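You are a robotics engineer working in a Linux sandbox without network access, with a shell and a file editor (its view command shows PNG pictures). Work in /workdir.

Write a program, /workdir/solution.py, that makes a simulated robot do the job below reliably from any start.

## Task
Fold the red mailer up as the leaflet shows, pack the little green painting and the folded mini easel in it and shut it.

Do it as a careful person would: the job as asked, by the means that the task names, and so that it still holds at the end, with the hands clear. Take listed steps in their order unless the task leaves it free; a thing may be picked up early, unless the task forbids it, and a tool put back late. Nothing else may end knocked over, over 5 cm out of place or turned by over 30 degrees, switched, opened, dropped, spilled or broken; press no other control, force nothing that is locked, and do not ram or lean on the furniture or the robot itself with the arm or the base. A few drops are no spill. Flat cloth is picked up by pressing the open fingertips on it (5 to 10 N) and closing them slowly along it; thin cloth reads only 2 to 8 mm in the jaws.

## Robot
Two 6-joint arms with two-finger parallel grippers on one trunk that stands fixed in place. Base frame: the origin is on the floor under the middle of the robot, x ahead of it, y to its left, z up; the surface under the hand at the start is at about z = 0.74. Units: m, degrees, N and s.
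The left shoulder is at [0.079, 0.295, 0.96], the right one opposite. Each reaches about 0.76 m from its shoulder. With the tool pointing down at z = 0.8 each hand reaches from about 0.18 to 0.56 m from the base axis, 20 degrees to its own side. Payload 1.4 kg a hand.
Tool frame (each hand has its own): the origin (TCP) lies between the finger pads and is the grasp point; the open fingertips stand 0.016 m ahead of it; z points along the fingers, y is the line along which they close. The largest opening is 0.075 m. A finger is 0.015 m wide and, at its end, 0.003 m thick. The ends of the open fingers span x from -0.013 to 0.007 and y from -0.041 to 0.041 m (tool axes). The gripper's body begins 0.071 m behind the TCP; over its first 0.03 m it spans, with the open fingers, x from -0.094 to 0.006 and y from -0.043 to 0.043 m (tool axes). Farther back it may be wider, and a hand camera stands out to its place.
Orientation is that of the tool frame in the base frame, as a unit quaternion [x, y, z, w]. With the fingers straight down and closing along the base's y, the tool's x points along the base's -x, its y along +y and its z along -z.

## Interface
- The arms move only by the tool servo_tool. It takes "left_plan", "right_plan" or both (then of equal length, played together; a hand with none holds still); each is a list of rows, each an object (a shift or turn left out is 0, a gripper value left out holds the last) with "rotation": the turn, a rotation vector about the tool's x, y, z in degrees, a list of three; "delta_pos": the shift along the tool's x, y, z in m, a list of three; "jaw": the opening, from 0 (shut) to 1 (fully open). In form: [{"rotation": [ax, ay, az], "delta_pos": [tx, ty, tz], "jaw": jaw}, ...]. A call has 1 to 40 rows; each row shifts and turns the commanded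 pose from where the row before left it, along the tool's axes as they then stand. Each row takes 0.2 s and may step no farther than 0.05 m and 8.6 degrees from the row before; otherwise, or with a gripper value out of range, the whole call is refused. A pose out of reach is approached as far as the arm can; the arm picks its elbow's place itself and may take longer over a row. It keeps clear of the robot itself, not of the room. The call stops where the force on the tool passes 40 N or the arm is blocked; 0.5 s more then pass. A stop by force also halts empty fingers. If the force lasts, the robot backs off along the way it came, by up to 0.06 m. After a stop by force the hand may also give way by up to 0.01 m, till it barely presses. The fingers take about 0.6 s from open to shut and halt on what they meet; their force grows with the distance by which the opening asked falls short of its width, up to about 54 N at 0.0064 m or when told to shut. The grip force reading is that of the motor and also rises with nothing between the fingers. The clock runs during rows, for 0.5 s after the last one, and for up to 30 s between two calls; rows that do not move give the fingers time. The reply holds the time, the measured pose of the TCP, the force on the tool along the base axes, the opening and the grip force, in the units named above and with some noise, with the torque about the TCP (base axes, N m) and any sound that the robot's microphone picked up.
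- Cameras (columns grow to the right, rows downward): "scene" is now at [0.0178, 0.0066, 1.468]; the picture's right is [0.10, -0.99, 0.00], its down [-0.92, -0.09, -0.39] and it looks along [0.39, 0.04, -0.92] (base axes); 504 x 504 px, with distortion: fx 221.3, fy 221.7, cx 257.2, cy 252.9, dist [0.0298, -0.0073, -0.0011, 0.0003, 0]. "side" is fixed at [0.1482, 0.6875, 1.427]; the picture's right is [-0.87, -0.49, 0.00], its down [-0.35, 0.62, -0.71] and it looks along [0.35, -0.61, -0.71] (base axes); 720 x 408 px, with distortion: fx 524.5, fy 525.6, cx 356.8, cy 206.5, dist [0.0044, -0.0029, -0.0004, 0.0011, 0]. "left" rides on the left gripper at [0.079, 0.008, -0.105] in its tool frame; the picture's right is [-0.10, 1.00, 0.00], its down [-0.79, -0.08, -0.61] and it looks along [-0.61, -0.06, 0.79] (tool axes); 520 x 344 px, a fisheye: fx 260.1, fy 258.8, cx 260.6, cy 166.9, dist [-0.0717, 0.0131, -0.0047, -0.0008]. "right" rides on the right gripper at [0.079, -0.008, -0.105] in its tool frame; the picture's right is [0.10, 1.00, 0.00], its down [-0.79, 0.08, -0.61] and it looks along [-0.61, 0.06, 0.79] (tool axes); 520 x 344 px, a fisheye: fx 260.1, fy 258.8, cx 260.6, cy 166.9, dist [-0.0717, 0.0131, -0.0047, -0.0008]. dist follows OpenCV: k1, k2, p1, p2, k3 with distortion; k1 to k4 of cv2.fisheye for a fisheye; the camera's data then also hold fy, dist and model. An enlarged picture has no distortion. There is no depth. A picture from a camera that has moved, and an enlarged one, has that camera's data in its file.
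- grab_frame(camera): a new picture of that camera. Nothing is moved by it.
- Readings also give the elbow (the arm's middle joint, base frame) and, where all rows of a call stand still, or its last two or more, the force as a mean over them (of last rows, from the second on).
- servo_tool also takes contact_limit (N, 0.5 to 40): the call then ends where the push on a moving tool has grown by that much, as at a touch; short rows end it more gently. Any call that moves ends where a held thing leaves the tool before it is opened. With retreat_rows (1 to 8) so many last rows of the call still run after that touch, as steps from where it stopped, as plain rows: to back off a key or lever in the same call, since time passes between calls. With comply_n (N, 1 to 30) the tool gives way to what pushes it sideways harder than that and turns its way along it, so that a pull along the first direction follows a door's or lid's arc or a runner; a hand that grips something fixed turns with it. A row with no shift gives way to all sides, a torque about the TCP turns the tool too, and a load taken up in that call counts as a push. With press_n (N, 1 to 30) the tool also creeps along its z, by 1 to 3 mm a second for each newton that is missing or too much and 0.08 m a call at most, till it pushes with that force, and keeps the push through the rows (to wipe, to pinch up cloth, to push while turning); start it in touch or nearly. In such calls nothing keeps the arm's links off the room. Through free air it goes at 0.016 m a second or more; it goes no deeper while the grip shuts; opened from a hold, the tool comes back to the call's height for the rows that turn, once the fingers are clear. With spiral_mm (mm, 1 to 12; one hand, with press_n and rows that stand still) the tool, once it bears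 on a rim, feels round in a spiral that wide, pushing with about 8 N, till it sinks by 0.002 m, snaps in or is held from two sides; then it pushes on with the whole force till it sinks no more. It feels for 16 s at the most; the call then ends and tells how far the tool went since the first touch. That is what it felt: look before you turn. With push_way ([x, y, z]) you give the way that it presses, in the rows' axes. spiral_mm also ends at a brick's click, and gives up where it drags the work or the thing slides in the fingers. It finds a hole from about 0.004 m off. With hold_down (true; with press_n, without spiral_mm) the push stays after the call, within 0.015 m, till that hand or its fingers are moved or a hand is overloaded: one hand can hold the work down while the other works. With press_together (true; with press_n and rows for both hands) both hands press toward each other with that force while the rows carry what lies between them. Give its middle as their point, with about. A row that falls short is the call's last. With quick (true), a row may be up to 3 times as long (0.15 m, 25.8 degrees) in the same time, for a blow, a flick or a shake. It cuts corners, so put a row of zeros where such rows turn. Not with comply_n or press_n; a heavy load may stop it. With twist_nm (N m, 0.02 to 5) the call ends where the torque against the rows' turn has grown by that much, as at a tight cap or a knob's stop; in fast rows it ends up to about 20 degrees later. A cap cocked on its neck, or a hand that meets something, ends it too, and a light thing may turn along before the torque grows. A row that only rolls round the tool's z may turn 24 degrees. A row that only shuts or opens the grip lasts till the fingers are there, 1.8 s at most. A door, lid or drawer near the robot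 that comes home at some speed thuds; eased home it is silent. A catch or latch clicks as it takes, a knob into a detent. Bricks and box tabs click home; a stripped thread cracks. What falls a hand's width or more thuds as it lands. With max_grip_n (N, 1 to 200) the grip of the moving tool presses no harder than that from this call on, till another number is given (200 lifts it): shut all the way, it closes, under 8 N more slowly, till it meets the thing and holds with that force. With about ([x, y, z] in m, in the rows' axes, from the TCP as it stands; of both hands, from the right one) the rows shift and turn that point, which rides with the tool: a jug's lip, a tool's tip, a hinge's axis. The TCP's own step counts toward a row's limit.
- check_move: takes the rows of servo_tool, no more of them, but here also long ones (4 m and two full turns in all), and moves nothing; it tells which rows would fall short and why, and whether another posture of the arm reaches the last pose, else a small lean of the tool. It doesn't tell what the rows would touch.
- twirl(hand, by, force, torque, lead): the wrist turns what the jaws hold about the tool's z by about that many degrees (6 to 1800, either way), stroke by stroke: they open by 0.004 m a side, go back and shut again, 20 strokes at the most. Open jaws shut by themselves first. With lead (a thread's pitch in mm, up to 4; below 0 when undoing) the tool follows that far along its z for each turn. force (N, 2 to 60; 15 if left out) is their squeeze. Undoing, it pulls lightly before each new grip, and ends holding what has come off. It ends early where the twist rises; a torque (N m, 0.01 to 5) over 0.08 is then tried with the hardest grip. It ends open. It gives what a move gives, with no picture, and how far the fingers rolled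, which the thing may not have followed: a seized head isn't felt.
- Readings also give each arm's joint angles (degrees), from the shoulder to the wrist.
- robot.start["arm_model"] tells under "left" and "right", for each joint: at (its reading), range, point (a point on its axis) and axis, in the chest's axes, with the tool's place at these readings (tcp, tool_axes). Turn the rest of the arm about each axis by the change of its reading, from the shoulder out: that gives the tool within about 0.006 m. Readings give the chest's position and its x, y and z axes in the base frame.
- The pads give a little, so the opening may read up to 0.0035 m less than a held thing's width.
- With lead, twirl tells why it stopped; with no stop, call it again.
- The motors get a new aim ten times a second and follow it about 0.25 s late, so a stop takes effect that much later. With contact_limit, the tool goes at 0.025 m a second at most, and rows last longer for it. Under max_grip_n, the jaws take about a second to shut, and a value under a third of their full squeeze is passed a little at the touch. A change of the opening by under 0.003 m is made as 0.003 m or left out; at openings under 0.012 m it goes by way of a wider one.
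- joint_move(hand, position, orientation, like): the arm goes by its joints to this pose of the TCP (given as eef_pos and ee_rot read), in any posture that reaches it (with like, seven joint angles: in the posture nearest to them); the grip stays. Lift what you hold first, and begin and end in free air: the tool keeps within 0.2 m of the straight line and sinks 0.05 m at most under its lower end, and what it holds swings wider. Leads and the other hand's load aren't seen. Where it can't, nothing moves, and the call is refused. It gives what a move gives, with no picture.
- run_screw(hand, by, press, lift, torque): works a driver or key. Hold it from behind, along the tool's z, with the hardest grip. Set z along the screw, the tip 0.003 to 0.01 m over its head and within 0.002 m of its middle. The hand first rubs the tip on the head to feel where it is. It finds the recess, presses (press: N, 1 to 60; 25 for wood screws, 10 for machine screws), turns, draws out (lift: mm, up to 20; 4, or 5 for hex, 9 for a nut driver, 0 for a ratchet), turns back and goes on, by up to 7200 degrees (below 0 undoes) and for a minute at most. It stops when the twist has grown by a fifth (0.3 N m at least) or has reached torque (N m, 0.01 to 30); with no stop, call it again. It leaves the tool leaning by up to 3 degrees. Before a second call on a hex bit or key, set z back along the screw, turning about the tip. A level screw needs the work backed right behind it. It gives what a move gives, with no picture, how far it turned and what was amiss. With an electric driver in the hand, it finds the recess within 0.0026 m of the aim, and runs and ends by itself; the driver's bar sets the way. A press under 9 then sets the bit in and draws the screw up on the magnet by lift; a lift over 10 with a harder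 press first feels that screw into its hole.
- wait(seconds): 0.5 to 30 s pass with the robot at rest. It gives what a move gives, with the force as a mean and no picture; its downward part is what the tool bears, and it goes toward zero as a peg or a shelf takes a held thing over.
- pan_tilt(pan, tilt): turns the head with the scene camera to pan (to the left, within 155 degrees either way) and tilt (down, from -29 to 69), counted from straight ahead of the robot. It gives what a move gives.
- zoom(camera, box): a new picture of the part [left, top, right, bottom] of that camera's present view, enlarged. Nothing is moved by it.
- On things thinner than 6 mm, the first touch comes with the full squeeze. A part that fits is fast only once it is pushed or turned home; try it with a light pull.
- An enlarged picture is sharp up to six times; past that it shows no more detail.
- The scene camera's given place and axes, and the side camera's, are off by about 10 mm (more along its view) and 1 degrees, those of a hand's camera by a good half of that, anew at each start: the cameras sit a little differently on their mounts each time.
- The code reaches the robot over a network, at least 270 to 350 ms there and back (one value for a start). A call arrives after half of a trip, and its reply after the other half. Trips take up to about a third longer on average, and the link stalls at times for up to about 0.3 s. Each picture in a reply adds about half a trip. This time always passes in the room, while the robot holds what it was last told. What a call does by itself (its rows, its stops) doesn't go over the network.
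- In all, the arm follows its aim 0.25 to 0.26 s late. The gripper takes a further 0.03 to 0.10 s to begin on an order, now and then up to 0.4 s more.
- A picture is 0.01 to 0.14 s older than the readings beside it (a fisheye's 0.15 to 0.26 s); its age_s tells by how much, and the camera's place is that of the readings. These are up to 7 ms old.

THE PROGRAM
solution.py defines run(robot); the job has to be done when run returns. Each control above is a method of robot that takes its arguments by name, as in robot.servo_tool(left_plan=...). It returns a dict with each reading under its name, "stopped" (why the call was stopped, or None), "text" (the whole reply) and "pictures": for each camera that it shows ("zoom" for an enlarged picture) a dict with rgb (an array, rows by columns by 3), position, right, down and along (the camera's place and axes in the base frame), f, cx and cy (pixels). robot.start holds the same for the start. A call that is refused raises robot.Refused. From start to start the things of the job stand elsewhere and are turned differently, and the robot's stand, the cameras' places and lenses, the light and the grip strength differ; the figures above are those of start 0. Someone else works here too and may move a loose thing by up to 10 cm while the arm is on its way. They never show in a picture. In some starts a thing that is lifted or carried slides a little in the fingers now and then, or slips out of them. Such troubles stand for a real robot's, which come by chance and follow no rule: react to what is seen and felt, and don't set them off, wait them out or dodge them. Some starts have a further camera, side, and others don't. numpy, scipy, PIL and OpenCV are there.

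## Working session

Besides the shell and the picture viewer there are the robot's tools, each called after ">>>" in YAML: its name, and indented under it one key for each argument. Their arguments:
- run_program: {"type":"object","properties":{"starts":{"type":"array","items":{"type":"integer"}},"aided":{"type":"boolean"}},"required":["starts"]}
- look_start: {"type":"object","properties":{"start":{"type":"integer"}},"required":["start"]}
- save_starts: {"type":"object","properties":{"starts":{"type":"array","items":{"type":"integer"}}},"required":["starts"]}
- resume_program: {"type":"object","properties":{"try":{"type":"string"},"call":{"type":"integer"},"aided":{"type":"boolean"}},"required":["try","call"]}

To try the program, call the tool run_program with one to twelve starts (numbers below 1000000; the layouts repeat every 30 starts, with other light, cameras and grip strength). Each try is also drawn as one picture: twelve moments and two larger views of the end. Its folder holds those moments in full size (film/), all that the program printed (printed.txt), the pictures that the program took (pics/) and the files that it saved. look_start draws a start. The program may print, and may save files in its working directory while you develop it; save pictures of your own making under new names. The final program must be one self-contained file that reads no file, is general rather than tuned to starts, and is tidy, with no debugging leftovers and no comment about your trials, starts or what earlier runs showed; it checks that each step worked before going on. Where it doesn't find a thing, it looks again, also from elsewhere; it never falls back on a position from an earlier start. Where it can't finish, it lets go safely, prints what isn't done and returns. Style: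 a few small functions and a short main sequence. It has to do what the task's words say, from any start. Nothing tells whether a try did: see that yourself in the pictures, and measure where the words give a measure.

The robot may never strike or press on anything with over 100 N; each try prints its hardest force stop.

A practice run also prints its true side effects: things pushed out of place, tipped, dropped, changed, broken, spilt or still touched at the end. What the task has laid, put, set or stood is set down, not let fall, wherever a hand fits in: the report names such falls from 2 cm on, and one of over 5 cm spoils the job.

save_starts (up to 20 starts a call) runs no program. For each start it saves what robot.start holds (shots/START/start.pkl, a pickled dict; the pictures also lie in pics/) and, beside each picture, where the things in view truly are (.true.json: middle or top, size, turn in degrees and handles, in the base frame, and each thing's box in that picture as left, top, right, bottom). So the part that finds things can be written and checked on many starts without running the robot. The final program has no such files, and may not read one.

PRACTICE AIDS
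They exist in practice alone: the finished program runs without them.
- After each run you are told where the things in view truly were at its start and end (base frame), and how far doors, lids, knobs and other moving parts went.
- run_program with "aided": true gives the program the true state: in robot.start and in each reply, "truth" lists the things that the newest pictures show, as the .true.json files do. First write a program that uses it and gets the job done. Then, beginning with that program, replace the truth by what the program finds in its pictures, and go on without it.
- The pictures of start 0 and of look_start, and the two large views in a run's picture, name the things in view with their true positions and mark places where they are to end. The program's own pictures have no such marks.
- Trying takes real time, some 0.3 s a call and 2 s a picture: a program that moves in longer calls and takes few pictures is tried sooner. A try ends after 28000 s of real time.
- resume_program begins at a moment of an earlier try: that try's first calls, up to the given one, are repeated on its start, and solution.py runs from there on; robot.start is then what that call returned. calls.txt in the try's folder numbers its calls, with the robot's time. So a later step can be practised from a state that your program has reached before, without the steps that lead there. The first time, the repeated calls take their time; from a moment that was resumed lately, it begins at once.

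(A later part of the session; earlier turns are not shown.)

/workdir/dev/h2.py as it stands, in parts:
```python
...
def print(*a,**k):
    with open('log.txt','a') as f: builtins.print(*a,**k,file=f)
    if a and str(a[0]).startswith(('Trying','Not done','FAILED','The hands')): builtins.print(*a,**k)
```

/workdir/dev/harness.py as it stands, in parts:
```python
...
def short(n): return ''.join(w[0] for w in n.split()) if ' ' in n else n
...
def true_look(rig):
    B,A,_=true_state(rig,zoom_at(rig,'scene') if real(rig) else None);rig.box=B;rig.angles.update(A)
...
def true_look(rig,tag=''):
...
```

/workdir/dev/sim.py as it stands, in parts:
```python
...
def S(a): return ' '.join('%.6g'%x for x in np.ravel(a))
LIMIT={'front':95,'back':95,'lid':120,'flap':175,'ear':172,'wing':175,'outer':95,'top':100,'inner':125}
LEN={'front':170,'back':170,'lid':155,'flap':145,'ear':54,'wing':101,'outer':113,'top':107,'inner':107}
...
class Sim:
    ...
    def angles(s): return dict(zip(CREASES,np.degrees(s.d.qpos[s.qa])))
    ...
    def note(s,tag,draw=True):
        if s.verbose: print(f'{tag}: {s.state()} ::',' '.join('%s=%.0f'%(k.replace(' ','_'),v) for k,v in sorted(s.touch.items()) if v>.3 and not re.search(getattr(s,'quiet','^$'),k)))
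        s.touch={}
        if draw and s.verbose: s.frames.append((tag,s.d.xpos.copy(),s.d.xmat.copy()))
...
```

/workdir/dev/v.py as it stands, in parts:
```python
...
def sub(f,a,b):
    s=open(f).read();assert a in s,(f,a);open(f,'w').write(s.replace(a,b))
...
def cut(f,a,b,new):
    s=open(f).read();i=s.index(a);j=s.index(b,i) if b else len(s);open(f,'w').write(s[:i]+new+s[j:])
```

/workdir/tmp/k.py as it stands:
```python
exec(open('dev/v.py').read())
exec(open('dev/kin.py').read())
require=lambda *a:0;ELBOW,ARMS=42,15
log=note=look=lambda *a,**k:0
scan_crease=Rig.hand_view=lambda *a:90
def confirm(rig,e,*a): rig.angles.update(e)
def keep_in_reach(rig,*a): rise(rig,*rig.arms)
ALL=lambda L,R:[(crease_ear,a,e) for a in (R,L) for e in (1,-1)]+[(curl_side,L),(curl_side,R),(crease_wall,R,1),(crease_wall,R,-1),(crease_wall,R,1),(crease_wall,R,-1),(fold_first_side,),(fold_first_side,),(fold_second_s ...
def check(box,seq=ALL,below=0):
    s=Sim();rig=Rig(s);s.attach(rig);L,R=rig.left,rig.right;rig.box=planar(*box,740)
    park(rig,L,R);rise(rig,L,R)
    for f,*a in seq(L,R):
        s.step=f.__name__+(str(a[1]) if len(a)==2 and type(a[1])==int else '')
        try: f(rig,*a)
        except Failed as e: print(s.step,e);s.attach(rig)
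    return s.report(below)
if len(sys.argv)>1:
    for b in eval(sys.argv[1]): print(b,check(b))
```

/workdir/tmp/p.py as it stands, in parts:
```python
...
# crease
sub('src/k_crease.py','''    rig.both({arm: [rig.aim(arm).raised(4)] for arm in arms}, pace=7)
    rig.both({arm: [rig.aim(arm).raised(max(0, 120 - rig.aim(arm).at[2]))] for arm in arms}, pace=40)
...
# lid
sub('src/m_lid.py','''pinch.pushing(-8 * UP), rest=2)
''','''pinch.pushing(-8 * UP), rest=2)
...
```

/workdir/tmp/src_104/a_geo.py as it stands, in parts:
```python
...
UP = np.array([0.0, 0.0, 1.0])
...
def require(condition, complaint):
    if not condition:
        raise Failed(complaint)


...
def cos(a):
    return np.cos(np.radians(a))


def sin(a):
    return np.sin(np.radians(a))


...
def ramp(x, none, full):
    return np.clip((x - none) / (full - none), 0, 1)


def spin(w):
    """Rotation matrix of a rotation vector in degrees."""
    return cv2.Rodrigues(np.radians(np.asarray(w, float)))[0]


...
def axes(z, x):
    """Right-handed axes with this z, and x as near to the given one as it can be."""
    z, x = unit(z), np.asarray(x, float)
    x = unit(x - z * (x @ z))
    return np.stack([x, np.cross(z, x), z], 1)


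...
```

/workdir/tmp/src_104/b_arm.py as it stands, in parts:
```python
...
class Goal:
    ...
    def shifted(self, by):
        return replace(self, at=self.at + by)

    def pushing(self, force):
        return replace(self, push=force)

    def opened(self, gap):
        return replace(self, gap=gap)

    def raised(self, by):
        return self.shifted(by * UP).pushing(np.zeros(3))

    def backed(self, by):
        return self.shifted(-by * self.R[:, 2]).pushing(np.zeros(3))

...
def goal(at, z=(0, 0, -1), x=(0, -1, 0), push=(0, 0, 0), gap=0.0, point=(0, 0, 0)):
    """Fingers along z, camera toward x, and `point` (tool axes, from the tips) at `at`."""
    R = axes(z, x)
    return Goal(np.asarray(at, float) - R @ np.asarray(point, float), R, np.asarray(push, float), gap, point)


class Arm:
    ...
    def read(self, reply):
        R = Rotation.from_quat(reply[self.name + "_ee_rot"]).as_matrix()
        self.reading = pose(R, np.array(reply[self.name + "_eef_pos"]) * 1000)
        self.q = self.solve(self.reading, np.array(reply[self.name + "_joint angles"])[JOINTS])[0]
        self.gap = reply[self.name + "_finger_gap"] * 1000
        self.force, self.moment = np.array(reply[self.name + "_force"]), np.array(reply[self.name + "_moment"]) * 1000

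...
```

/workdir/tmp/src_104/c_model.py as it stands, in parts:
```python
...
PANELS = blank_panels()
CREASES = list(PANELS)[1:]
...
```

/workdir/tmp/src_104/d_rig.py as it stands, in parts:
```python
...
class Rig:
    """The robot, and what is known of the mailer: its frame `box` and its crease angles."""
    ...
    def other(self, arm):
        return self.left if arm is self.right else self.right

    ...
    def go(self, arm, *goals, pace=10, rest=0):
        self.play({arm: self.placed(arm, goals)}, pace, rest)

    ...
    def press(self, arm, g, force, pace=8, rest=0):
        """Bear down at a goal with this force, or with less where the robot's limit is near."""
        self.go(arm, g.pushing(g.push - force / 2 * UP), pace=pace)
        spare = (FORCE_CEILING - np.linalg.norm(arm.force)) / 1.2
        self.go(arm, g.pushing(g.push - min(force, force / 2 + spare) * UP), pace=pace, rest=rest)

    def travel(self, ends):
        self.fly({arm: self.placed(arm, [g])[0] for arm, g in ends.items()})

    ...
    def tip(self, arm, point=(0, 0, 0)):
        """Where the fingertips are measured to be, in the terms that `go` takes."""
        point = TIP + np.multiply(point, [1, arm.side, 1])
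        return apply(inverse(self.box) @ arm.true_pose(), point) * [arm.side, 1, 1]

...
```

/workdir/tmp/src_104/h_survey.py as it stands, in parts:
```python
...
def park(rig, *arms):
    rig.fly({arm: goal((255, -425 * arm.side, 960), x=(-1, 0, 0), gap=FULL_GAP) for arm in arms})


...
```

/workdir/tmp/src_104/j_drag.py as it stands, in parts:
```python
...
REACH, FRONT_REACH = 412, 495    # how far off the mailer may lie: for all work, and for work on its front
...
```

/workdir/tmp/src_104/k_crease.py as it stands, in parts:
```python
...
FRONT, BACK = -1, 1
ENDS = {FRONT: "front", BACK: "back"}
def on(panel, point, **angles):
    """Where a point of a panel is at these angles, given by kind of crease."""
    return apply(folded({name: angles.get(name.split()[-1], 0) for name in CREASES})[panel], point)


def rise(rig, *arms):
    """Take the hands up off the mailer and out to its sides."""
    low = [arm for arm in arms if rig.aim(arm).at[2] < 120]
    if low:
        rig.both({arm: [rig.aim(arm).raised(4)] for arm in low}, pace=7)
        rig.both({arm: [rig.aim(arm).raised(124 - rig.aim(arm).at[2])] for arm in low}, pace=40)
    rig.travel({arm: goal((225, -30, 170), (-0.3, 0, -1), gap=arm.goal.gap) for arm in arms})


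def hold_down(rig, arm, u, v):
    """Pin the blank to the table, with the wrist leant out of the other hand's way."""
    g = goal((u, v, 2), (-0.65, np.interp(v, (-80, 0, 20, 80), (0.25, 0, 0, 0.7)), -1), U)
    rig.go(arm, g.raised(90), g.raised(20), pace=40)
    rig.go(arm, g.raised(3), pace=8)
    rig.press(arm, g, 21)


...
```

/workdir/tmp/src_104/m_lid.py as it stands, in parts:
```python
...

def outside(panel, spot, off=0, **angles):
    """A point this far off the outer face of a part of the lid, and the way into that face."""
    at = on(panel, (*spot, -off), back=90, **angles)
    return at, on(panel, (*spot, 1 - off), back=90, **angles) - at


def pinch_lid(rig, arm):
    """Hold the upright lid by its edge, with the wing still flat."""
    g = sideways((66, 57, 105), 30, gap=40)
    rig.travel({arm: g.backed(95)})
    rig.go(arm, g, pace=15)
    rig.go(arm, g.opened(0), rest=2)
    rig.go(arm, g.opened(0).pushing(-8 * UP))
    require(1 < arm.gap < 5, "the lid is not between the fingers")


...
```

```bash
cd /workdir && cat runs/029_start14/printed.txt | cut -c1-110 | head -14; cat runs/030_start14/printed.txt | cut -c1-110 | head -14;  sed -n '11,22p' runs/031_start14/printed.txt | cut -c1-110; for r in 032 033 034 035 036; do echo == $r; grep -v "^ \|Trace" runs/${r}_start14/printed.txt | cut -c1-110 | head -6; done
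```

```text
a box 0 0 yaw 0 tilt 0 
pre [  51.1 -112.3    0.5] [-10.0, -2.2, 3.6] box 0 0 yaw 0 tilt 0 
arc [ 41.8 -74.5  37.7] [-3.1, -1.5, -0.3] box 0 0 yaw 0 tilt 0 
rel [  50.6 -132.1   18.7] [1.4, 2.1, 0.1] box 0 0 yaw 0 tilt 0 
in [ 48.3 -16.4  25. ] [-1.8, -1.2, 0.7] box -1 -0 yaw 0 tilt 0 
back [ 48.8 -89.8  34.8] [1.2, 0.7, -0.4] box -1 -0 yaw 0 tilt 0 
grip [ 31.8 -54.8  35.6] [-1.6, -3.1, 0.1] box -2 -0 yaw 0 tilt 0 
SAVED  96.5
55 {'': (0, 2), 'front wall': (0.0, 2), 'right front ear': (0.0, 2), 'right outer wall': (0.0, 2), 'right wall
55 {'': (0, 2), 'front wall': (0.0, 2), 'right front ear': (0.0, 2), 'right outer wall': (0.0, 2), 'right wall
85 {'': (0, 2), 'front wall': (0.0, 2), 'right front ear': (0.0, 2), 'right outer wall': (0.0, 2), 'right wall
85 {'': (0, 2), 'front wall': (0.0, 2), 'right front ear': (0.0, 2), 'right outer wall': (0.0, 2), 'right wall
125 {'': (0, 2), 'front wall': (0.0, 2), 'right front ear': (0.0, 2), 'right outer wall': (0.0, 2), 'right wal
125 {'': (0, 2), 'front wall': (0.0, 2), 'right front ear': (0.0, 2), 'right outer wall': (0.0, 2), 'right wal
a box 0 0 yaw 0 tilt 0 
0.25 -8
   down [  49.8 -121.7    0.2] [-2.1, -1.9, 6.9] -0.0
   pre [  50.5 -112.5    0.7] [-9.1, -0.5, 3.2] -0.0
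   2 [  49.9 -113.2    2.4] [-6.7, -0.7, -1.6] 1.0
   5 [  49.7 -113.1    4.7] [-5.6, -1.8, -1.0] 3.4
   9 [  50.  -112.5    9.7] [-7.4, -1.9, -1.4] 8.4
   w [  50.3 -112.6    9.6] [-3.5, 0.1, -0.8] 8.3
0 -8
   down [  43.  -120.7   -0.2] [-0.6, -1.7, 6.3] 0.5
   pre [  44.  -112.4   -0.2] [-9.1, 1.7, 6.3] 0.4
   2 [  43.8 -113.3    1.6] [-6.4, 0.2, 0.5] 1.8
   5 [  43.5 -113.1    4.8] [-5.8, -0.6, 0.2] 4.8
   9 [  43.8 -112.6    8.7] [-7.4, -1.5, -1.0] 8.9
grip [ 36.  -51.8  42.1] [-2.6, -1.5, 9.2] box 14 31 yaw 0 tilt 0 fw=57 lbe=1
SAVED  107.3
65 {'': (4, 6), 'front wall': (82.4, 39), 'right front ear': (-0.0, 38), 'right outer wall': (0.1, 6), 'right 
65 {'': (4, 6), 'front wall': (82.4, 39), 'right front ear': (-0.0, 38), 'right outer wall': (0.1, 6), 'right 
105 {'': (12, 38), 'front wall': (74.9, 79), 'right front ear': (-0.0, 78), 'right outer wall': (0.1, 38), 'ri
105 {'': (13, 38), 'front wall': (74.9, 79), 'right front ear': (-0.0, 78), 'right outer wall': (0.1, 38), 'ri
== 032
a box 14 31 yaw 0 tilt 0 fw=49
in t=120.4 [  45.9 -104.3   20.4] [-0.7, -0.7, 2.1] box 0 0 yaw 0 tilt 0 fw=49 lbe=1 llw=1
held 0 t=122.9 [ 44.7 -58.3  47.2] [-4.8, -0.6, 1.5] box 0 0 yaw 0 tilt 0 fw=85 lbe=1 llw=1
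held 0 t=132.6 [ 45.2 -59.9  47. ] [-4.4, -1.4, -0.2] box 0 0 yaw 0 tilt 0 fw=84 lbe=1 llw=1
held 0 t=142.2 [ 44.8 -58.8  48.3] [-5.2, -0.9, 2.7] box 1 0 yaw 0 tilt 0 fw=85 lbe=1 llw=1
held 10 t=162.7 [ 44.4 -58.1  47.8] [-2.7, 0.7, 2.4] box 1 0 yaw 1 tilt 0 fw=86 lbe=1 llw=1
== 033
TypeError: Robot.__getattr__.<locals>.call() takes 0 positional arguments but 1 was given
== 034
arc | box 0 0 y0 t0 | front? flap? rbe=53 lfe? li? | R[-5 -7  2] f[ 6 -3  4] g0.0 L[-2 -7 -5] f[ 3  0 21] g0.0
flat | box 0 0 y0 t0 | flap? rfe? rbe=172 lfe? li? | R[-4 -3  4] f[2 0 6] g0.0 L[-2 -7 -4] f[ 4  2 23] g0.0
ear | box 0 0 y0 t0 | front? back? lid? flap? rbe? rw? lbe? lw? | R[-2 -3  3] f[-1  2  0] g0.0 L[-3 -2  0] f[0
_pickle.PicklingError: Can't pickle <class '<run_path>.Goal'>: import of module '<run_path>' failed
== 035
arc | box 0 0 y0 t0 | rbe=48 | R[-1 -4 -2] f[ 7 -3  5] g0.0 L[ 1 -4 -4] f[ 2  1 22] g0.0
flat | box 0 0 y0 t0 | rbe=172 | R[0 1 2] f[ 4 -1 11] g0.0 L[ 1 -4 -4] f[ 3  2 21] g0.0
ear | box 0 0 y0 t0 |  | R[ 1 -2  1] f[0 2 0] g0.0 L[-1 -1  2] f[0 3 0] g0.0
SAVED  93.1
arc | box 0 0 y0 t0 | rfe=49 rbe=95 | R[-1  2 -1] f[ 8 -2  5] g0.0 L[ 3 -6 -3] f[ 4  0 22] g0.0
flat | box 0 0 y0 t0 | rfe=172 rbe=95 | R[ 1 -1  2] f[ 7  0 15] g0.0 L[ 3 -6 -3] f[ 4  0 22] g0.0
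== 036
arc | box 0 0 y0 t0 | rbe=95 lbe=42 | R[ 4 -7 -4] f[ 4 -2 27] g0.0 L[ 0 -5 -5] f[ 7 -4  3] g0.0
flat | box 0 0 y0 t0 | rbe=95 lbe=172 | R[ 4 -7 -4] f[ 4 -1 27] g0.0 L[ 1 -2  2] f[ 3 -4 11] g0.0
ear | box -1 -0 y0 t0 | rfe=95 | R[0 1 0] f[-1  2  0] g0.0 L[ 0 -1  0] f[0 3 0] g0.0
SAVED crease_ear 163.0
arc | box 0 0 y0 t0 | rfe=95 rbe=95 lfe=48 lbe=96 | R[ 8 -6 -4] f[ 5 -1 33] g0.0 L[-2 -1 -1] f[ 6 -2  5] g0.0
flat | box 0 0 y0 t0 | rfe=95 rbe=95 lfe=172 lbe=96 | R[ 8 -6 -4] f[ 8 -2 32] g0.0 L[ 2 -2  1] f[ 3  0 13] g0.
```

```bash
cd /workdir && sed -i "s/LIMIT={'front':95,'back':95/LIMIT={'front':172,'back':172/" dev/sim.py && sed -n '16,18p;47,53p;88,140p' dev/sim.py | cut -c1-220; cat dev/kin.py | cut -c1-200 | head -40
```

```text
    def __init__(s,box=(380,0,-90),angles={},seed=0,err=0.,my=1.0,mu=.9,items=True,verbose=True,soft=1.):
        rng=np.random.default_rng(seed);s.verbose=verbose
        st=pickle.load(open('/workdir/shots/14/start.pkl','rb'));s.st=st
            if p.parent:
                x=f'<body name="{n}"><joint name="{n}" pos="{S(np.r_[p.pivot,CARD/2]/1000)}" axis="{p.outward[1]} {-p.outward[0]} 0" range="0 {LIMIT[n.split()[-1]]}" damping="{LEN[n.split()[-1]]*3e-5}" armature="2e-5" st
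            return x+''.join(panel(c) for c in PANELS if PANELS[c].parent==n)+'</body>'
        X+=f'<body name="base" pos="{box[0]/1000} {box[1]/1000} .74" euler="0 0 {box[2]}"><freejoint name="box"/>'+panel('base')
        for side,k in (('right',1),('left',-1)): eq+=f'<connect name="{side}" body1="{side} inner" body2="base" anchor="{k*.213} 0 .0014" active="false" solref=".01 1"/>'
        if items:
            for n,sz,p in (('painting',(26,37.5,8.5),(.33,-.33)),('easel',(24,45,9),(.5,-.33))):
    def reply(s):
        r={'t':s.d.time,'stopped':None,'text':' '.join(s.sounds)};s.sounds=[]
        for h,a in s.arms.items():
            q=a.zero+np.degrees([s.d.joint(f'{h}{i}').qpos[0] for i in range(6)]);T,A,P=a.chain(q)
            J=np.vstack([np.cross(A,T[:3,3]-P).T/1000,A.T]);i=7*(h=='right')
            r.update({h+'_eef_pos':T[:3,3]/1000,h+'_ee_rot':Rotation.from_matrix(T[:3,:3]).as_quat(),h+'_joint angles':np.insert(q,2,0),h+'_finger_gap':2*s.d.joint(h+'a').qpos[0],h+'_force':-np.linalg.lstsq(J.T,s.d.actua
        return r
    def wait(s,seconds): s.advance(seconds);return s.reply()
    def joint_move(s,hand,position,orientation,like=None):
        s.cmd[hand]=pose(Rotation.from_quat(orientation).as_matrix(),np.array(position)*1000);return s.wait(.3)
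    def gap(s):
        t=np.linspace(0,1,9)[:,None];r=np.repeat([62,62,50,50],9);B=[]
        for h,a in s.arms.items():
            P=a.chain(s.qc[h])[2];B.append(np.vstack([P[i]*(1-t)+P[i+1]*t for i in (1,2,3,4)]))
        return (np.linalg.norm(B[0][:,None]-B[1][None],axis=2)-r[:,None]-r[None]).min()
    def servo_tool(s,left_plan=None,right_plan=None,max_grip_n=None):
        plans={h:p for h,p in (('left',left_plan),('right',right_plan)) if p}
        for k in range(max(map(len,plans.values()))):
            c=s.d.ctrl.copy()
            for h,p in plans.items():
                r=dict({'delta_pos':[0,0,0],'rotation':[0,0,0]},**p[k]);a=s.arms[h];i=7*(h=='right');only='rotation' not in p[k]
                if max_grip_n: s.m.actuator_forcerange[i+6]=np.array([-2,2])*min(54,max_grip_n)
                assert np.linalg.norm(r['delta_pos'])<=.05 and np.linalg.norm(r['rotation'])<=8.6,r
                s.cmd[h]=s.cmd[h]@pose(spin(r['rotation']),np.array(r['delta_pos'])*1000);s.qc[h],ok=a.solve(s.cmd[h],s.qc[h])
                mg=np.minimum(s.qc[h]-a.limits[0],a.limits[1]-s.qc[h])
                if mg.min()<6: key=f'!{h}J{mg.argmin()+1}';s.touch[key]=max(s.touch.get(key,0),6-mg.min())
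                c[i:i+6]=np.radians(s.qc[h]-a.zero);c[i+6]=r['jaw']*.0375-.003*(r['jaw']==0)
            g=s.gap()
            if g<10: s.touch['!arms']=max(s.touch.get('!arms',0),10-g)
            s.advance(.8 if only else .2,c)
        s.advance(.3);return s.reply()
    def state(s):
        B=s.body('base');sh=lambda n:''.join(w[0] for w in n.split()) if ' ' in n else n
        return 'box %.0f %.0f %.0f y%.0f t%.0f '%(*B[:2,3],B[2,3]-740,np.degrees(np.arctan2(B[1,0],B[0,0])),np.degrees(np.arccos(min(1,B[2,2]))))+' '.join('%s=%.0f'%(sh(n),a) for n,a in s.angles().items() if abs(a)>2)
    def note(s,tag,draw=True):
        if s.verbose: print(f'{tag}: {s.state()} ::',' '.join('%s=%.0f'%(k.replace(' ','_'),v) for k,v in sorted(s.touch.items()) if v>.3 and not re.search(getattr(s,'quiet','^$'),k)))
        s.touch={}
        if draw and s.verbose: s.frames.append((tag,s.d.xpos.copy(),s.d.xmat.copy()))
    def draw(s,fr,eye,at,W=440,H=340,f=900):
        tag,xp,xm=fr;R=axes(np.subtract(at,eye),np.cross(np.subtract(at,eye),UP));C=inverse(pose(R,eye))
        img=np.full((H,W,3),(150,185,155),'u1');Z=np.zeros((H,W))
        for n,(V,F,col) in s.meshes.items():
            b=s.m.geom(n).bodyid[0];P=apply(C@pose(xm[b].reshape(3,3),xp[b]*1000),V)
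            if n[2:] in('link1','link2') or P[:,2].min()<30: continue
            uv=P[:,:2]/P[:,2:]*f+[W/2,H/2]
            for t in F:
                lo=np.maximum(uv[t].min(0).astype(int),0);hi=np.minimum(uv[t].max(0).astype(int)+2,[W,H])
                if (hi<=lo).any(): continue
                N=unit(np.cross(P[t[1]]-P[t[0]],P[t[2]]-P[t[0]]));dd=N@P[t[0]]
                if abs(dd)<1: continue
                mk=np.zeros((hi-lo)[::-1],'u1');cv2.fillConvexPoly(mk,((uv[t]-lo)*16).astype('i4'),1,shift=4)
                yy,xx=np.mgrid[lo[1]:hi[1],lo[0]:hi[0]];iz=np.minimum(((xx-W/2)/f*N[0]+(yy-H/2)/f*N[1]+N[2])/dd,1/P[t,2].min())
                z=Z[lo[1]:hi[1],lo[0]:hi[0]];k=(mk>0)&(iz>z);z[k]=iz[k]
class Sim:
    """kinematics only: records margins of the commanded path"""
    class Refused(Exception): pass
    def __init__(s):
        s.start=pickle.load(open('/workdir/shots/14/start.pkl','rb'));s.M={};s.step=''
    def attach(s,rig):
        s.rig=rig;s.cmd={a.name:a.command for a in rig.arms};s.q={a.name:a.solve(a.command,a.aimed)[0] for a in rig.arms}
    def put(s,k,v,at=None):
        k=s.step,k
        if v<s.M.get(k,(1e9,))[0]: s.M[k]=v,at
    def reply(s):
        r={'stopped':None,'text':''}
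        for a in s.rig.arms:
            q=a.aimed-a.offsets;T=a.chain(q)[0];h=a.name
            r.update({h+'_eef_pos':T[:3,3]/1000,h+'_ee_rot':Rotation.from_matrix(T[:3,:3]).as_quat(),h+'_joint angles':np.insert(q,2,0),h+'_finger_gap':a.goal.gap/1000,h+'_force':np.zeros(3),h+'_momen
        return r
    def wait(s,**k): return s.reply()
    joint_move=wait
    def servo_tool(s,left_plan=None,right_plan=None,**k):
        t=np.linspace(0,1,9)[:,None];r=np.repeat([62,62,50,50],9);P=dict(left=left_plan,right=right_plan);at=None
        for i in range(len(left_plan or right_plan)):
            for a in s.rig.arms:
                h=a.name
                if not P[h] or 'rotation' not in P[h][i]: continue
                w=P[h][i];s.cmd[h]=s.cmd[h]@pose(spin(w['rotation']),np.array(w['delta_pos'])*1000);q0=s.q[h];q=s.q[h]=a.solve(s.cmd[h],s.q[h])[0]
                at=tuple(int(x) for x in apply(inverse(s.rig.box)@s.cmd[h],TIP));m=np.abs(q-a.limits).min(0)
                s.put(h[0]+'J%d'%(JOINTS[m.argmin()]+1),m.min()-4,at);s.put(h[0]+'elbow',q[2]-ELBOW,at)
                s.put(h[0]+'stand',np.linalg.norm(((s.cmd[h]@a.mount)[[0,2],3]-STAND_EDGE).clip(0))-75,at)
                s.put(h[0]+'row',min(8.3-np.linalg.norm(w['rotation']),49-1000*np.linalg.norm(w['delta_pos']),25-np.abs(q-q0).max()),at)
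            Q=[np.vstack([p[i]*(1-t)+p[i+1]*t for i in (1,2,3,4)]) for p in [a.chain(s.q[a.name])[2] for a in s.rig.arms]]
            s.put('arms',(np.linalg.norm(Q[0][:,None]-Q[1][None],axis=2)-r[:,None]-r[None]).min()-ARMS,at)
        return s.reply()
    def report(s,below=0): return ' '.join('%s.%s=%.0f%s'%(*k,v[0],str(v[1]).replace(' ','')) for k,v in s.M.items() if v[0]<below)
ELBOW,ARMS=37,5
```

```bash
cd /workdir && python3 - <<'E'
exec(open('dev/v.py').read())
f='src/k_crease.py'
cut(f,'def hold_down',None,'''def pin(rig, arm, g):
    rig.travel({arm: g.raised(100)})
    rig.go(arm, g.raised(20), pace=40)
    rig.go(arm, g.raised(3), pace=8)
    rig.press(arm, g, 21)


def hold_down(rig, arm, u, v):
    """Pin the blank to the table, with the wrist leant out of the other hand's way."""
    pin(rig, arm, goal((u, v, 2), (-0.65, np.interp(v, (15, 80), (0, 0.7)), -1), U))


def hold_floor(rig, arm):
    """Pin the base between the standing walls."""
    pin(rig, arm, goal((40, -8, 2), (-0.35, 0.55, -1)))


def lever(crease, along, tilt, angle, radius, lean, inward=0, onward=0, lift=0):
    """Shut fingers with their flat against a panel that stands at `angle` on its crease."""
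    pivot, flat = np.array([*PANELS[crease].pivot, lift]), np.array([*PANELS[crease].outward, 0])
    axis = -U if crease == "front" else V
    out, ahead = flat * cos(angle) + UP * sin(angle), UP * cos(angle) - flat * sin(angle)
    at = pivot + along * axis + radius * out + 2 * (flat * cos(lean) - UP * sin(lean))
    return goal(at, tilt * axis - flat * sin(lean) - UP * cos(lean), -axis, onward * ahead - inward * out)


def pry(rig, arm, at, r):
    """Lift a flat panel's edge off the table by the friction of the fingers pushed against it."""
    g = at(0, r + 6, -5)
    rig.go(arm, g.raised(90), g.raised(20), pace=40)
    rig.go(arm, g.raised(5), g.pushing(-7 * UP), at(0, r, -5, 13, -7), pace=5)
    rig.go(arm, *[at(a, r, -5 - 0.4 * a, 10, 1) for a in range(5, 51, 5)], pace=8)
    rig.go(arm, at(45, r + 15, -8), at(15, r + 15, 10), pace=15)
    rise(rig, *rig.arms)


def curl_side(rig, arm):
    """Bend the end of a side wall up far enough for a finger to get under it."""
    keep_in_reach(rig)
    hold_down(rig, rig.other(arm), 45, 15)
    pry(rig, arm, partial(lever, "right inner", 0, 0), 56.5)
    confirm(rig, {arm.name + " inner": 13}, 0.55)


def curl_front(rig):
    keep_in_reach(rig, FRONT_REACH)
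    hold_down(rig, rig.left, -12, 45)
    pry(rig, rig.right, partial(lever, "front", -30, 0.3), 59)
    confirm(rig, {"front": 20}, 0.5)


def curl_wing(rig):
    keep_in_reach(rig)
    hold_down(rig, rig.left, 25, 165)
    pry(rig, rig.right, partial(lever, "right wing", 176, 0.6), 49.5)
    confirm(rig, {"right wing": 20}, 0.5)


def behind_lid(u, r, angle, lean, force=0):
    """Shut fingers behind the lid, `r` from the back wall's foot, when that wall is at `angle`."""
    out, ahead = V * cos(angle) + UP * sin(angle), UP * cos(angle) - V * sin(angle)
    at = (u, 56.5, 2) + r * out - 7 * sin(angle) * ahead
    return goal(at, (-sin(lean), 0.3 * ramp(angle, 90, 0), -cos(lean)), push=force * ahead)


def lift_back(rig):
    """Swing the back wall up by the lid's wing; it springs halfway back."""
    arm, at = rig.right, partial(behind_lid, 92, 126)
    keep_in_reach(rig)
    hold_down(rig, rig.left, 30, -5)
    rig.travel({arm: at(0, 55).shifted(55 * U).raised(80)})
    rig.go(arm, at(0, 55).shifted(55 * U).raised(15), pace=30)
    rig.go(arm, at(0, 55).shifted(55 * U), at(0, 55), pace=7)
    rig.go(arm, *[at(a, 55, 2) for a in range(5, 86, 10)], pace=15)
    note(rig, 'lifted')
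    rig.go(arm, *[at(a, 55) for a in range(75, 14, -15)], at(15, 55).shifted(70 * U), pace=20)
    rise(rig, *rig.arms)
    confirm(rig, {"back": 33}, 0.6)


def stand_back(rig):
    """Lay the back wall right over, so that it springs back to stand upright."""
    def at(angle, force=0, u=40):
        return behind_lid(u, 145, angle, np.interp(angle, (50, 130), (75, 50)), force)

    arm, first = rig.right, rig.angles["back"] - 18
    keep_in_reach(rig)
    pin(rig, rig.left, goal((128, -20, 2), (-1, 0.2, -1)))
    rig.travel({arm: at(first, u=160)})
    rig.go(arm, at(first), *[at(a, 2 * ramp(a, 40, 80)) for a in np.linspace(first + 15, 172, 14)], at(172, 3), pace=18, rest=2)
    note(rig, 'over')
    rig.go(arm, *map(at, range(160, 69, -15)), at(70, u=160), pace=25)
    rise(rig, *rig.arms)
    confirm(rig, {"back": 92}, 0.94)


def stand_front(rig):
    """Lay the front wall right over, so that it springs back to stand upright."""
    arm, at = rig.right, partial(lever, "front", -25, 0.45)
    keep_in_reach(rig, FRONT_REACH)
    hold_down(rig, rig.left, 40, 30)
    rig.travel({arm: at(3, 70, 35).raised(90)})
    rig.go(arm, at(3, 70, 35).raised(15), pace=30)
    over = [at(a, 48, 35, onward=5 * ramp(a, 20, 60), lift=a / 35) for a in range(20, 181, 20)]
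    rig.go(arm, at(3, 70, 35), at(5, 50, 35), *over, at(180, 48, 35, onward=9, lift=5), pace=12, rest=2)
    note(rig, 'over')
    rig.go(arm, *[at(a, 48, 35, lift=5) for a in range(160, 59, -25)], pace=25)
    rise(rig, *rig.arms)
    confirm(rig, {"front": 92}, 0.85)


def by_ear(end, angle, force=0):
    """Shut fingers behind an ear of a standing wall."""
    out, ahead = U * cos(angle) - end * V * sin(angle), -U * sin(angle) - end * V * cos(angle)
    first, last = ((-1.2, 0, -1), (-0.4, 0.9, -1)) if end == BACK else ((-0.4, 0.8, -1), (-0.4, 0.15, -1))
    z = np.add(first, ramp(angle, 30, 170) * np.subtract(last, first))
    return goal((85, 56.5 * end, 20) + 38 * out - 6 * ahead, z, push=force * ahead)


def fold_ear(rig, arm, end):
    """Lay an ear right against its wall, so that it springs back to stand square."""
    at = partial(by_ear, end)
    keep_in_reach(rig)
    hold_floor(rig, rig.other(arm))
    rig.travel({arm: at(-15).shifted(45 * U).raised(70)})
    rig.go(arm, at(-15).shifted(45 * U), at(-15), pace=25)
    rig.go(arm, *[at(a, 2) for a in range(0, 181, 20)], at(180, 4).shifted(10 * end * V), pace=12, rest=2)
    note(rig, 'over')
    rig.go(arm, *map(at, range(160, 59, -25)), at(60).backed(70), pace=25)
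    rise(rig, *rig.arms)
    confirm(rig, {f"{arm.name} {ENDS[end]} ear": 91}, 0.85)
''')
E
cat > tmp/g.py <<'E'
import sys
exec(open('dev/sim.py').read())
def look(rig,e=()): true_look(rig)
def keep_in_reach(rig,*a): rise(rig,*rig.arms)
def mk(seed=0,err=0,my=1.,verbose=True,box=(395,10,-91),**ang):
    A={n:ang.get(short(n),0.) for n in CREASES}
    s=Sim(box,A,seed,err,my,items=False,verbose=verbose);rig=Rig(s);look(rig);park(rig,*rig.arms);rise(rig,*rig.arms);return s,rig
def trace(rig):
    p=rig.play
    def g(*a,**k): p(*a,**k);note(rig,sys._getframe(2).f_code.co_name)
    rig.play=g
def do(rig,f,*a):
    try: f(rig,*a)
    except Failed as e: print('FAILED',e)
    note(rig,'== '+f.__name__)
if __name__=='__main__' and len(sys.argv)>1: exec(sys.argv[1])
E
python3 - <<'E'
import sys;sys.argv=sys.argv[:1]
exec(open('tmp/k.py').read())
seq=lambda L,R:[(curl_side,L),(curl_side,R),(curl_front,),(curl_wing,),(lift_back,),(stand_back,),(stand_front,)]+[(fold_ear,a,e) for a in (R,L) for e in (1,-1)]
for b in (380,412): print(b,check((b,10,-91),seq))
print(495,check((495,10,-91),lambda L,R:[(curl_front,),(stand_front,)]))
E
```

```text
380 curl_front.arms=-54(25,-70,36) stand_back.rstand=-3(43,-88,16) stand_front.rstand=-9(26,-126,2) fold_ear1.rstand=-3(71,-37,-24) fold_ear-1.rstand=-53(166,-72,19) fold_ear-1.lstand=-46(-166,-72,19)
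412 curl_front.arms=-52(25,-70,35) curl_wing.relbow=-3(89,171,24) fold_ear-1.rstand=-23(166,-72,19) fold_ear-1.lstand=-16(-166,-72,18)
495 curl_front.arms=-48(22,-82,12)
```

```bash
cd /workdir && python3 - <<'E'
exec(open('dev/v.py').read())
f='src/k_crease.py'
sub(f,'((-0.4, 0.8, -1), (-0.4, 0.15, -1))','((-0.8, 0.2, -1), (-0.4, 0.2, -1))')
E
python3 - <<'E'
import sys;sys.argv=sys.argv[:1]
exec(open('tmp/k.py').read())
for hu,hv,al,tl in ((-12,45,-30,.6),(0,15,-22,.5),(0,15,-22,.7),(-12,10,-30,.6),(-20,10,-45,.6),(0,10,-22,.9)):
    def curl_front(rig):
        keep_in_reach(rig, FRONT_REACH)
        hold_down(rig, rig.left, hu,hv)
        pry(rig, rig.right, partial(lever, "front", al,tl), 59)
    print(hu,hv,al,tl,[check((b,10,-91),lambda L,R:[(curl_front,)]) for b in (380,495)])
print(check((380,10,-91),lambda L,R:[(fold_ear,R,-1)]))
E
```

```text
-12 45 -30 0.6 ['curl_front.arms=-14(28,-71,37)', 'curl_front.arms=-7(29,-71,35)']
0 15 -22 0.5 ['curl_front.arms=-20(20,-71,36)', 'curl_front.arms=-13(21,-70,34)']
0 15 -22 0.7 ['', '']
-12 10 -30 0.6 ['curl_front.arms=-11(28,-71,37)', 'curl_front.arms=-4(29,-71,35)']
-20 10 -45 0.6 ['curl_front.arms=-5(43,-71,37)', '']
0 10 -22 0.9 ['', '']
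fold_ear-1.rstand=-1(143,-72,17)
```

```bash
cd /workdir && python3 - <<'E'
exec(open('dev/v.py').read())
f='src/k_crease.py'
sub(f,'rig.left, -12, 45)','rig.left, -10, 25)');sub(f,'"front", -30, 0.3)','"front", -26, 0.75)')
E
time python3 tmp/g.py "
s,rig=mk(ri=13,li=13);L,R=rig.left,rig.right;s.quiet='table'
for f,*a in [(curl_front,),(curl_wing,),(lift_back,),(stand_back,),(stand_front,)]+[(fold_ear,a,e) for a in (R,L) for e in (1,-1)]: do(rig,f,*a)
" 2>&1 | cut -c1-330
```

```text
FAILED the mailer's front panel is not folded
== curl_front: box 399 10 -0 y-90 t0 ri=13 li=13 :: L.a0|base=31 L.b0|base=40 L.plate|R.plate=32 R.b0|front=14
== curl_wing: box 399 10 -0 y-90 t0 rw=18 ri=13 li=13 :: L.a0|lid=7 L.b0|lid=18 R.a0|right_wing=11
lifted: box 400 10 -0 y-90 t0 back=24 rw=34 ri=13 li=13 :: L.a0|base=24 L.b0|base=24 R.a0|right_wing=21 R.a1|right_wing=24
== lift_back: box 400 10 -0 y-90 t0 back=25 rw=34 ri=13 li=13 :: L.a0|base=23 L.b0|base=23 R.b0|right_wing=4
over: box 321 11 -0 y-119 t0 back=140 lid=8 rw=34 ri=13 li=13 :: L.a0|left_outer=40 L.b0|left_outer=19 R.a0|lid=12 R.a1|lid=9 R.a1|right_wing=6 R.a2|right_wing=1 R.a3|right_wing=1 R.b0|lid=26 R.cam|right_back_ear=1 R.plate|right_wing=1
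FAILED the mailer's back panel is not folded
== stand_back: box 310 16 -0 y-125 t0 back=74 rw=34 ri=13 li=13 :: L.a0|left_outer=36 L.b0|left_outer=14 R.a0|lid=9 R.b0|lid=18
over: box 311 15 -0 y-124 t0 back=74 rw=34 ri=13 li=13 :: L.a0|base=15 L.b0|base=27 R.a0|base=25 R.b0|front=10
FAILED the mailer's front panel is not folded
== stand_front: box 310 15 -0 y-124 t0 back=74 rw=34 ri=13 li=13 :: L.a0|base=9 L.b0|base=21 R.a0|base=22
over: box 319 12 -0 y-120 t0 back=65 rbe=162 rw=103 ri=13 li=13 :: !rightJ3=2 L.a0|base=35 L.b0|base=12 R.a0|right_back_ear=5 R.a1|right_wing=2 R.a2|right_wing=3 R.plate|right_wing=6
FAILED the right hand cannot reach [ 247. -114.  792.]
== fold_ear: box 319 12 -0 y-120 t0 back=65 rbe=162 rw=103 ri=13 li=13 :: 
FAILED the right hand cannot reach [157. -80. 807.]
== fold_ear: box 333 32 -0 y-107 t0 back=74 rbe=88 rw=60 ri=13 li=13 :: !rightJ3=4 L.a0|base=26 L.b0|base=3 R.a0|right_back_ear=3 R.a2|right_wing=3 R.a3|right_wing=1
FAILED the left hand cannot reach [463. 111. 830.]
== fold_ear: box 332 32 -0 y-107 t0 back=74 rbe=88 rw=60 ri=13 li=13 :: !rightJ3=2 L.a0|base=22 R.b0|base=25
over: box 334 32 -0 y-108 t0 back=74 rbe=88 rw=60 ri=13 li=13 :: L.a3|left_wing=3 L.plate|left_wing=1 R.a0|base=8 R.b0|base=41
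FAILED the mailer's left front ear panel is not folded
== fold_ear: box 334 31 -0 y-107 t0 back=74 rbe=88 rw=60 ri=13 li=13 :: L.a3|left_wing=2 R.b0|base=22
real	0m30.294s
user	0m30.136s
sys	0m0.055s
```

```bash
cd /workdir && sed -n '141,160p' dev/sim.py | cut -c1-200; python3 tmp/g.py "
s,rig=mk(ri=13,li=13,rw=19);L,R=rig.left,rig.right;s.quiet='table|base'
p=rig.send
def g(paths):
    for i in range(0,len(list(paths.values())[0]),4):
        r=p({a:q[i:i+4] for a,q in paths.items()})
        if R in paths and L.goal.push.any(): s.note(str(rig.tip(R).round()))
    return r
rig.send=g
do(rig,lift_back)
" 2>&1 | cut -c1-200 | sed -n 4,20p
```

```text
                img[lo[1]:hi[1],lo[0]:hi[0]][k]=np.clip(np.array(col)*(.7+.45*np.sign(dd)*(N@unit([.5,.7,.5])))*(1+.08*(len(n)%3-1)),0,255)
        cv2.putText(img,tag,(4,14),0,.5,(0,0,0));return img
    def film(s,pick=None,eye=(-450,-250,420),at=(0,0,40),cols=4,W=380,H=290,f=620):
        fr=s.frames if pick is None else [s.frames[i] for i in pick] if not isinstance(pick,slice) else s.frames[pick]
        c=fr[0][1][s.m.body('base').id]*1000;im=[s.draw(x,c+eye,c+at,W,H,f) for x in fr];im+=[im[0]*0]*(-len(im)%cols)
        cv2.imwrite('/workdir/tmp/a.png',np.vstack([np.hstack(im[i:i+cols]) for i in range(0,len(im),cols)])[...,::-1])
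[147. 182.  17.]: box 395 10 -0 y-91 t0 rw=19 ri=13 li=13 :: 
[140. 183.   3.]: box 395 10 -0 y-91 t0 rw=19 ri=13 li=13 :: 
[113. 183.   3.]: box 395 10 -0 y-91 t0 rw=19 ri=13 li=13 :: R.a0|right_wing=1
[ 99. 189.   2.]: box 396 11 -0 y-89 t0 rw=27 ri=13 li=13 :: R.a0|right_wing=21 R.a1|right_wing=27
[ 93. 174.  40.]: box 396 11 -0 y-89 t0 back=10 lid=5 rw=45 ri=13 li=13 :: R.a0|right_wing=6 R.a1|right_wing=6
[ 95. 155.  74.]: box 396 11 -0 y-89 t0 back=27 lid=5 rw=46 ri=13 li=13 :: R.a0|right_wing=4
[ 96. 124. 100.]: box 396 11 -0 y-90 t0 back=47 lid=5 rw=47 ri=13 li=13 :: R.a0|right_wing=5
[ 92.  81. 125.]: box 396 11 -0 y-90 t0 back=19 rw=33 ri=13 li=13 :: R.a0|right_wing=7
[ 92.  71. 127.]: box 396 11 -0 y-90 t0 back=24 rw=33 ri=13 li=13 :: 
lifted: box 396 11 -0 y-90 t0 back=24 rw=33 ri=13 li=13 :: 
[ 92. 124. 108.]: box 396 11 -0 y-90 t0 back=24 rw=33 ri=13 li=13 :: 
[ 92. 167.  63.]: box 396 11 -0 y-90 t0 back=20 rw=28 ri=13 li=13 :: R.b0|right_wing=1
[125. 178.  36.]: box 396 11 -0 y-90 t0 back=26 rw=33 ri=13 li=13 :: R.a0|right_wing=3 R.b0|right_wing=4
[162. 179.  33.]: box 396 11 -0 y-90 t0 back=24 rw=33 ri=13 li=13 :: 
== lift_back: box 396 10 -0 y-90 t0 back=24 rw=33 ri=13 li=13 :: 
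```

```bash
cd /workdir && python3 - <<'E'
exec(open('dev/v.py').read())
f='src/k_crease.py'
sub(f,'rig.left, -10, 25)','rig.left, -10, 45)');sub(f,'(15, 80), (0, 0.7)','(40, 160), (0, 0.7)')
cut(f,'def lift_back','def stand_back','''def lift_back(rig):
    """Get the fingers under the lid by way of its wing, and swing the back wall up; it springs halfway back."""
    arm, at = rig.right, partial(behind_lid, 126)
    keep_in_reach(rig)
    hold_down(rig, rig.left, 30, -5)
    rig.travel({arm: at(0, 150, 55).raised(80)})
    rig.go(arm, at(0, 150, 55).raised(15), pace=30)
    rig.go(arm, at(0, 150, 55), at(0, 115, 55), at(9, 108, 62, 1), at(16, 92, 72, 2), at(20, 55, 75, 2), pace=7)
    rig.go(arm, *[at(a, 55, 75, 2) for a in range(30, 91, 12)], pace=15)
    note(rig, 'lifted')
    rig.go(arm, *[at(a, 55, 75) for a in range(75, 19, -11)], at(20, 160, 75), pace=20)
    rise(rig, *rig.arms)
    confirm(rig, {"back": 35}, 0.7)


''')
sub(f,'def behind_lid(u, r, angle, lean','def behind_lid(r, angle, u, lean');sub(f,'behind_lid(u, 145, angle, np','behind_lid(145, angle, u, np')
E
cat >> tmp/g.py <<'E'
E
sed -i '$d' tmp/g.py; cat >> tmp/g.py <<'E'
def fine(s,rig,n=4):
    p=rig.send
    def g(paths):
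        for i in range(0,len(list(paths.values())[0]),n):
            r=p({a:q[i:i+n] for a,q in paths.items()})
            for a in paths:
                if rig.other(a).goal.push.any(): s.note(str(rig.tip(a).round()))
        return r
    rig.send=g
if __name__=='__main__' and len(sys.argv)>1: exec(sys.argv[1])
E
python3 tmp/g.py "
s,rig=mk(ri=13,li=13);L,R=rig.left,rig.right;s.quiet='table|base|outer'
for f,*a in [(curl_front,),(curl_wing,),(lift_back,)]: do(rig,f,*a)
fine(s,rig);do(rig,stand_back)
" 2>&1 | cut -c1-230
```

```text
FAILED the mailer's front panel is not folded
== curl_front: box 398 10 -0 y-91 t0 ri=13 li=13 :: L.plate|R.plate=4 R.b0|front=14
== curl_wing: box 399 10 -0 y-90 t0 rw=18 ri=13 li=13 :: L.a0|lid=7 L.b0|lid=18 R.a0|right_wing=11
lifted: box 399 10 -0 y-90 t0 rw=63 ri=13 li=13 :: R.a0|right_wing=5 R.b0|right_wing=5
FAILED the mailer's back panel is not folded
== lift_back: box 399 10 -0 y-90 t0 rw=63 ri=13 li=13 :: R.b0|right_wing=1
[209.  26. 118.]: box 400 8 0 y-90 t0 rw=63 ri=13 li=13 :: 
[192.  82.  65.]: box 400 8 0 y-90 t0 rw=63 ri=13 lt=2 li=13 :: 
[176. 139.  12.]: box 400 8 -0 y-90 t0 rw=63 ri=13 li=13 :: 
[170. 182.  36.]: box 400 8 0 y-89 t0 rw=63 ri=13 lt=2 li=13 :: 
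[112. 214.  29.]: box 400 8 -0 y-89 t0 rw=63 ri=13 li=13 :: 
[ 53. 226.  27.]: box 400 8 0 y-89 t0 rw=86 ri=13 li=13 :: R.b0|right_wing=10 R.b1|right_wing=6
[ 47. 215.  29.]: box 392 8 0 y-92 t0 lid=3 rw=120 ri=13 lt=3 li=13 :: R.b1|right_wing=24
[ 40. 175.  87.]: box 386 7 0 y-94 t0 rw=64 ri=13 lt=3 li=13 :: R.b1|right_wing=9
[ 40. 123. 131.]: box 386 6 0 y-94 t0 rw=64 ri=13 li=13 :: 
[ 40.  57. 148.]: box 386 6 0 y-94 t0 rw=64 ri=13 li=13 :: 
[ 41. -10. 131.]: box 386 6 0 y-94 t0 rw=64 ri=13 li=13 :: 
[ 42. -63.  86.]: box 387 6 -0 y-94 t0 rw=64 ri=13 li=13 :: 
[ 42. -82.  43.]: box 387 6 0 y-94 t0 rw=64 ri=13 li=13 :: 
[ 43. -88.  19.]: box 388 6 0 y-94 t0 rw=64 ri=13 lt=3 li=13 :: 
[ 43. -88.  19.]: box 388 6 0 y-94 t0 rw=64 ri=13 lt=2 li=13 :: 
over: box 388 6 0 y-94 t0 rw=64 ri=13 lt=2 li=13 :: 
[ 40. -60.  88.]: box 388 6 0 y-93 t0 rw=64 ri=13 lt=3 li=13 :: 
[ 40.   1. 136.]: box 388 6 -0 y-93 t0 rw=64 ri=13 li=13 :: 
[ 40.  76. 146.]: box 389 6 -0 y-93 t0 rw=64 ri=13 li=13 :: 
[ 88. 112. 136.]: box 389 6 0 y-93 t0 rw=64 ri=13 lt=2 li=13 :: 
[160. 112. 136.]: box 389 6 0 y-93 t0 rw=64 ri=13 li=13 :: 
FAILED the mailer's back panel is not folded
== stand_back: box 389 7 -0 y-93 t0 rw=64 ri=13 li=13 :: 
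```

```bash
cd /workdir && python3 - <<'E'
exec(open('dev/v.py').read())
f='src/k_crease.py'
sub(f,'rig.left, -10, 45)','rig.left, -10, 22, -0.2)');sub(f,'np.interp(v, (40, 160), (0, 0.7))','tilt');sub(f,'def hold_down(rig, arm, u, v)','def hold_down(rig, arm, u, v, tilt=0)');sub(f,'25, 165)','25, 165, 0.7)')
cut(f,'def behind_lid','def stand_back','''def lift_back(rig):
    """Swing the back wall up by the lid's wing; it springs halfway back."""
    def at(angle, gap=0, back=0):
        way = spin(U * angle) @ axes((-cos(38), -0.45 * sin(angle) + 0.2 * cos(angle), -sin(38)), -V)
        spot = on("right wing", (104, 180, 0), back=angle, wing=36 - gap * 1.6)
        return goal(spot, way[:, 2], way[:, 0], gap=gap, point=(0, -gap / 2, 0)).shifted(back * U)

    arm = rig.right
    keep_in_reach(rig)
    hold_down(rig, rig.left, 30, -5)
    rig.travel({arm: at(0, 20, 45).raised(80)})
    rig.go(arm, at(0, 20, 45).raised(15), pace=30)
    rig.go(arm, at(0, 20, 45), at(0, 20, 2), at(0), pace=7, rest=2)
    require(1 < arm.gap < 6, "the lid's wing is not between the fingers")
    rig.go(arm, *map(at, range(10, 91, 10)), pace=15)
    note(rig, 'lifted')
    rig.go(arm, *map(at, range(80, 39, -10)), at(40).opened(20), at(40).opened(20).backed(45), pace=15)
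    rise(rig, *rig.arms)
    confirm(rig, {"back": 35}, 0.7)


''')
sub(f,"""        return behind_lid(145, angle, u, np.interp(angle, (50, 130), (75, 50)), force)
""","""        point, inward = outside("lid", (u, 200), 7, back=angle)
        pitch = np.interp(angle, (50, 130), (15, 40))
        return goal(point, (-cos(pitch), 0.3 * ramp(angle, 90, 0), -sin(pitch)), push=force * inward)
""")
sub(f,'def rise(','''def outside(panel, spot, off=0, back=90, **angles):
    """A point this far off the outer face of a part of the lid, and the way into that face."""
    at = on(panel, (*spot, -off), back=back, **angles)
    return at, on(panel, (*spot, 1 - off), back=back, **angles) - at


def rise(''')
cut('src/m_lid.py','def outside','def pinch_lid','')
E
python3 tmp/g.py "
s,rig=mk(ri=13,li=13);L,R=rig.left,rig.right;s.quiet='table|base|outer'
for f,*a in [(curl_front,),(curl_wing,),(lift_back,)]: do(rig,f,*a)
fine(s,rig);do(rig,stand_back)
" 2>&1 | cut -c1-200 | sed 's/ri=13 //; s/li=13//'
```

```text
FAILED the mailer's front panel is not folded
== curl_front: box 397 10 -0 y-91 t0  :: R.b0|front=12
== curl_wing: box 397 10 -0 y-91 t0 rw=18  :: L.a0|lid=7 L.b0|lid=18 R.a0|right_wing=11
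FAILED the lid's wing is not between the fingers
== lift_back: box 402 13 -0 y-85 t0 rw=22  :: R.a0|right_wing=19
[209.  25. 115.]: box 403 13 0 y-83 t0 rw=18 lt=2  :: R.a0|right_wing=1
[192.  80.  60.]: box 404 14 -0 y-83 t0 rw=18  :: 
[176. 135.   4.]: box 405 14 0 y-82 t0 rw=18 lt=3  :: 
[173. 173.  39.]: box 407 14 0 y-82 t0 rw=18 lt=3  :: 
[114. 212.  31.]: box 408 15 0 y-81 t0 rw=18 lt=2  :: 
[ 56. 222.  29.]: box 409 15 0 y-80 t0 rw=18 lt=2  :: 
[ 40. 200.  19.]: box 410 15 0 y-80 t0 rw=18 lt=2  :: 
[ 40. 176.  82.]: box 412 16 0 y-79 t0 rw=18 lt=2  :: 
[ 40. 124. 129.]: box 412 16 0 y-79 t0 rw=18 lt=3  :: 
[ 40.  58. 145.]: box 413 16 0 y-78 t0 rw=18 lt=2  :: 
[ 41.  -8. 130.]: box 415 16 0 y-78 t0 rw=18 lt=2  :: 
[ 42. -59.  88.]: box 416 17 -0 y-78 t0 rw=18  :: 
[ 42. -85.  27.]: box 417 17 0 y-77 t0 rw=18 lt=3  :: 
[ 43. -85.  26.]: box 418 17 -0 y-77 t0 rw=18  :: 
over: box 418 17 -0 y-77 t0 rw=18  :: 
[ 40. -57.  90.]: box 419 18 0 y-76 t0 rw=18 lt=2  :: 
[ 40.   3. 135.]: box 420 18 0 y-76 t0 rw=18 lt=3  :: 
[ 40.  77. 144.]: box 421 18 0 y-75 t0 rw=18 lt=2  :: 
[ 88. 113. 133.]: box 422 19 0 y-75 t0 rw=18 lt=2  :: 
[160. 113. 133.]: box 423 19 0 y-74 t0 rw=18 lt=3  :: 
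FAILED the mailer's back panel is not folded
== stand_back: box 423 20 -0 y-74 t0 rw=18  :: 
```

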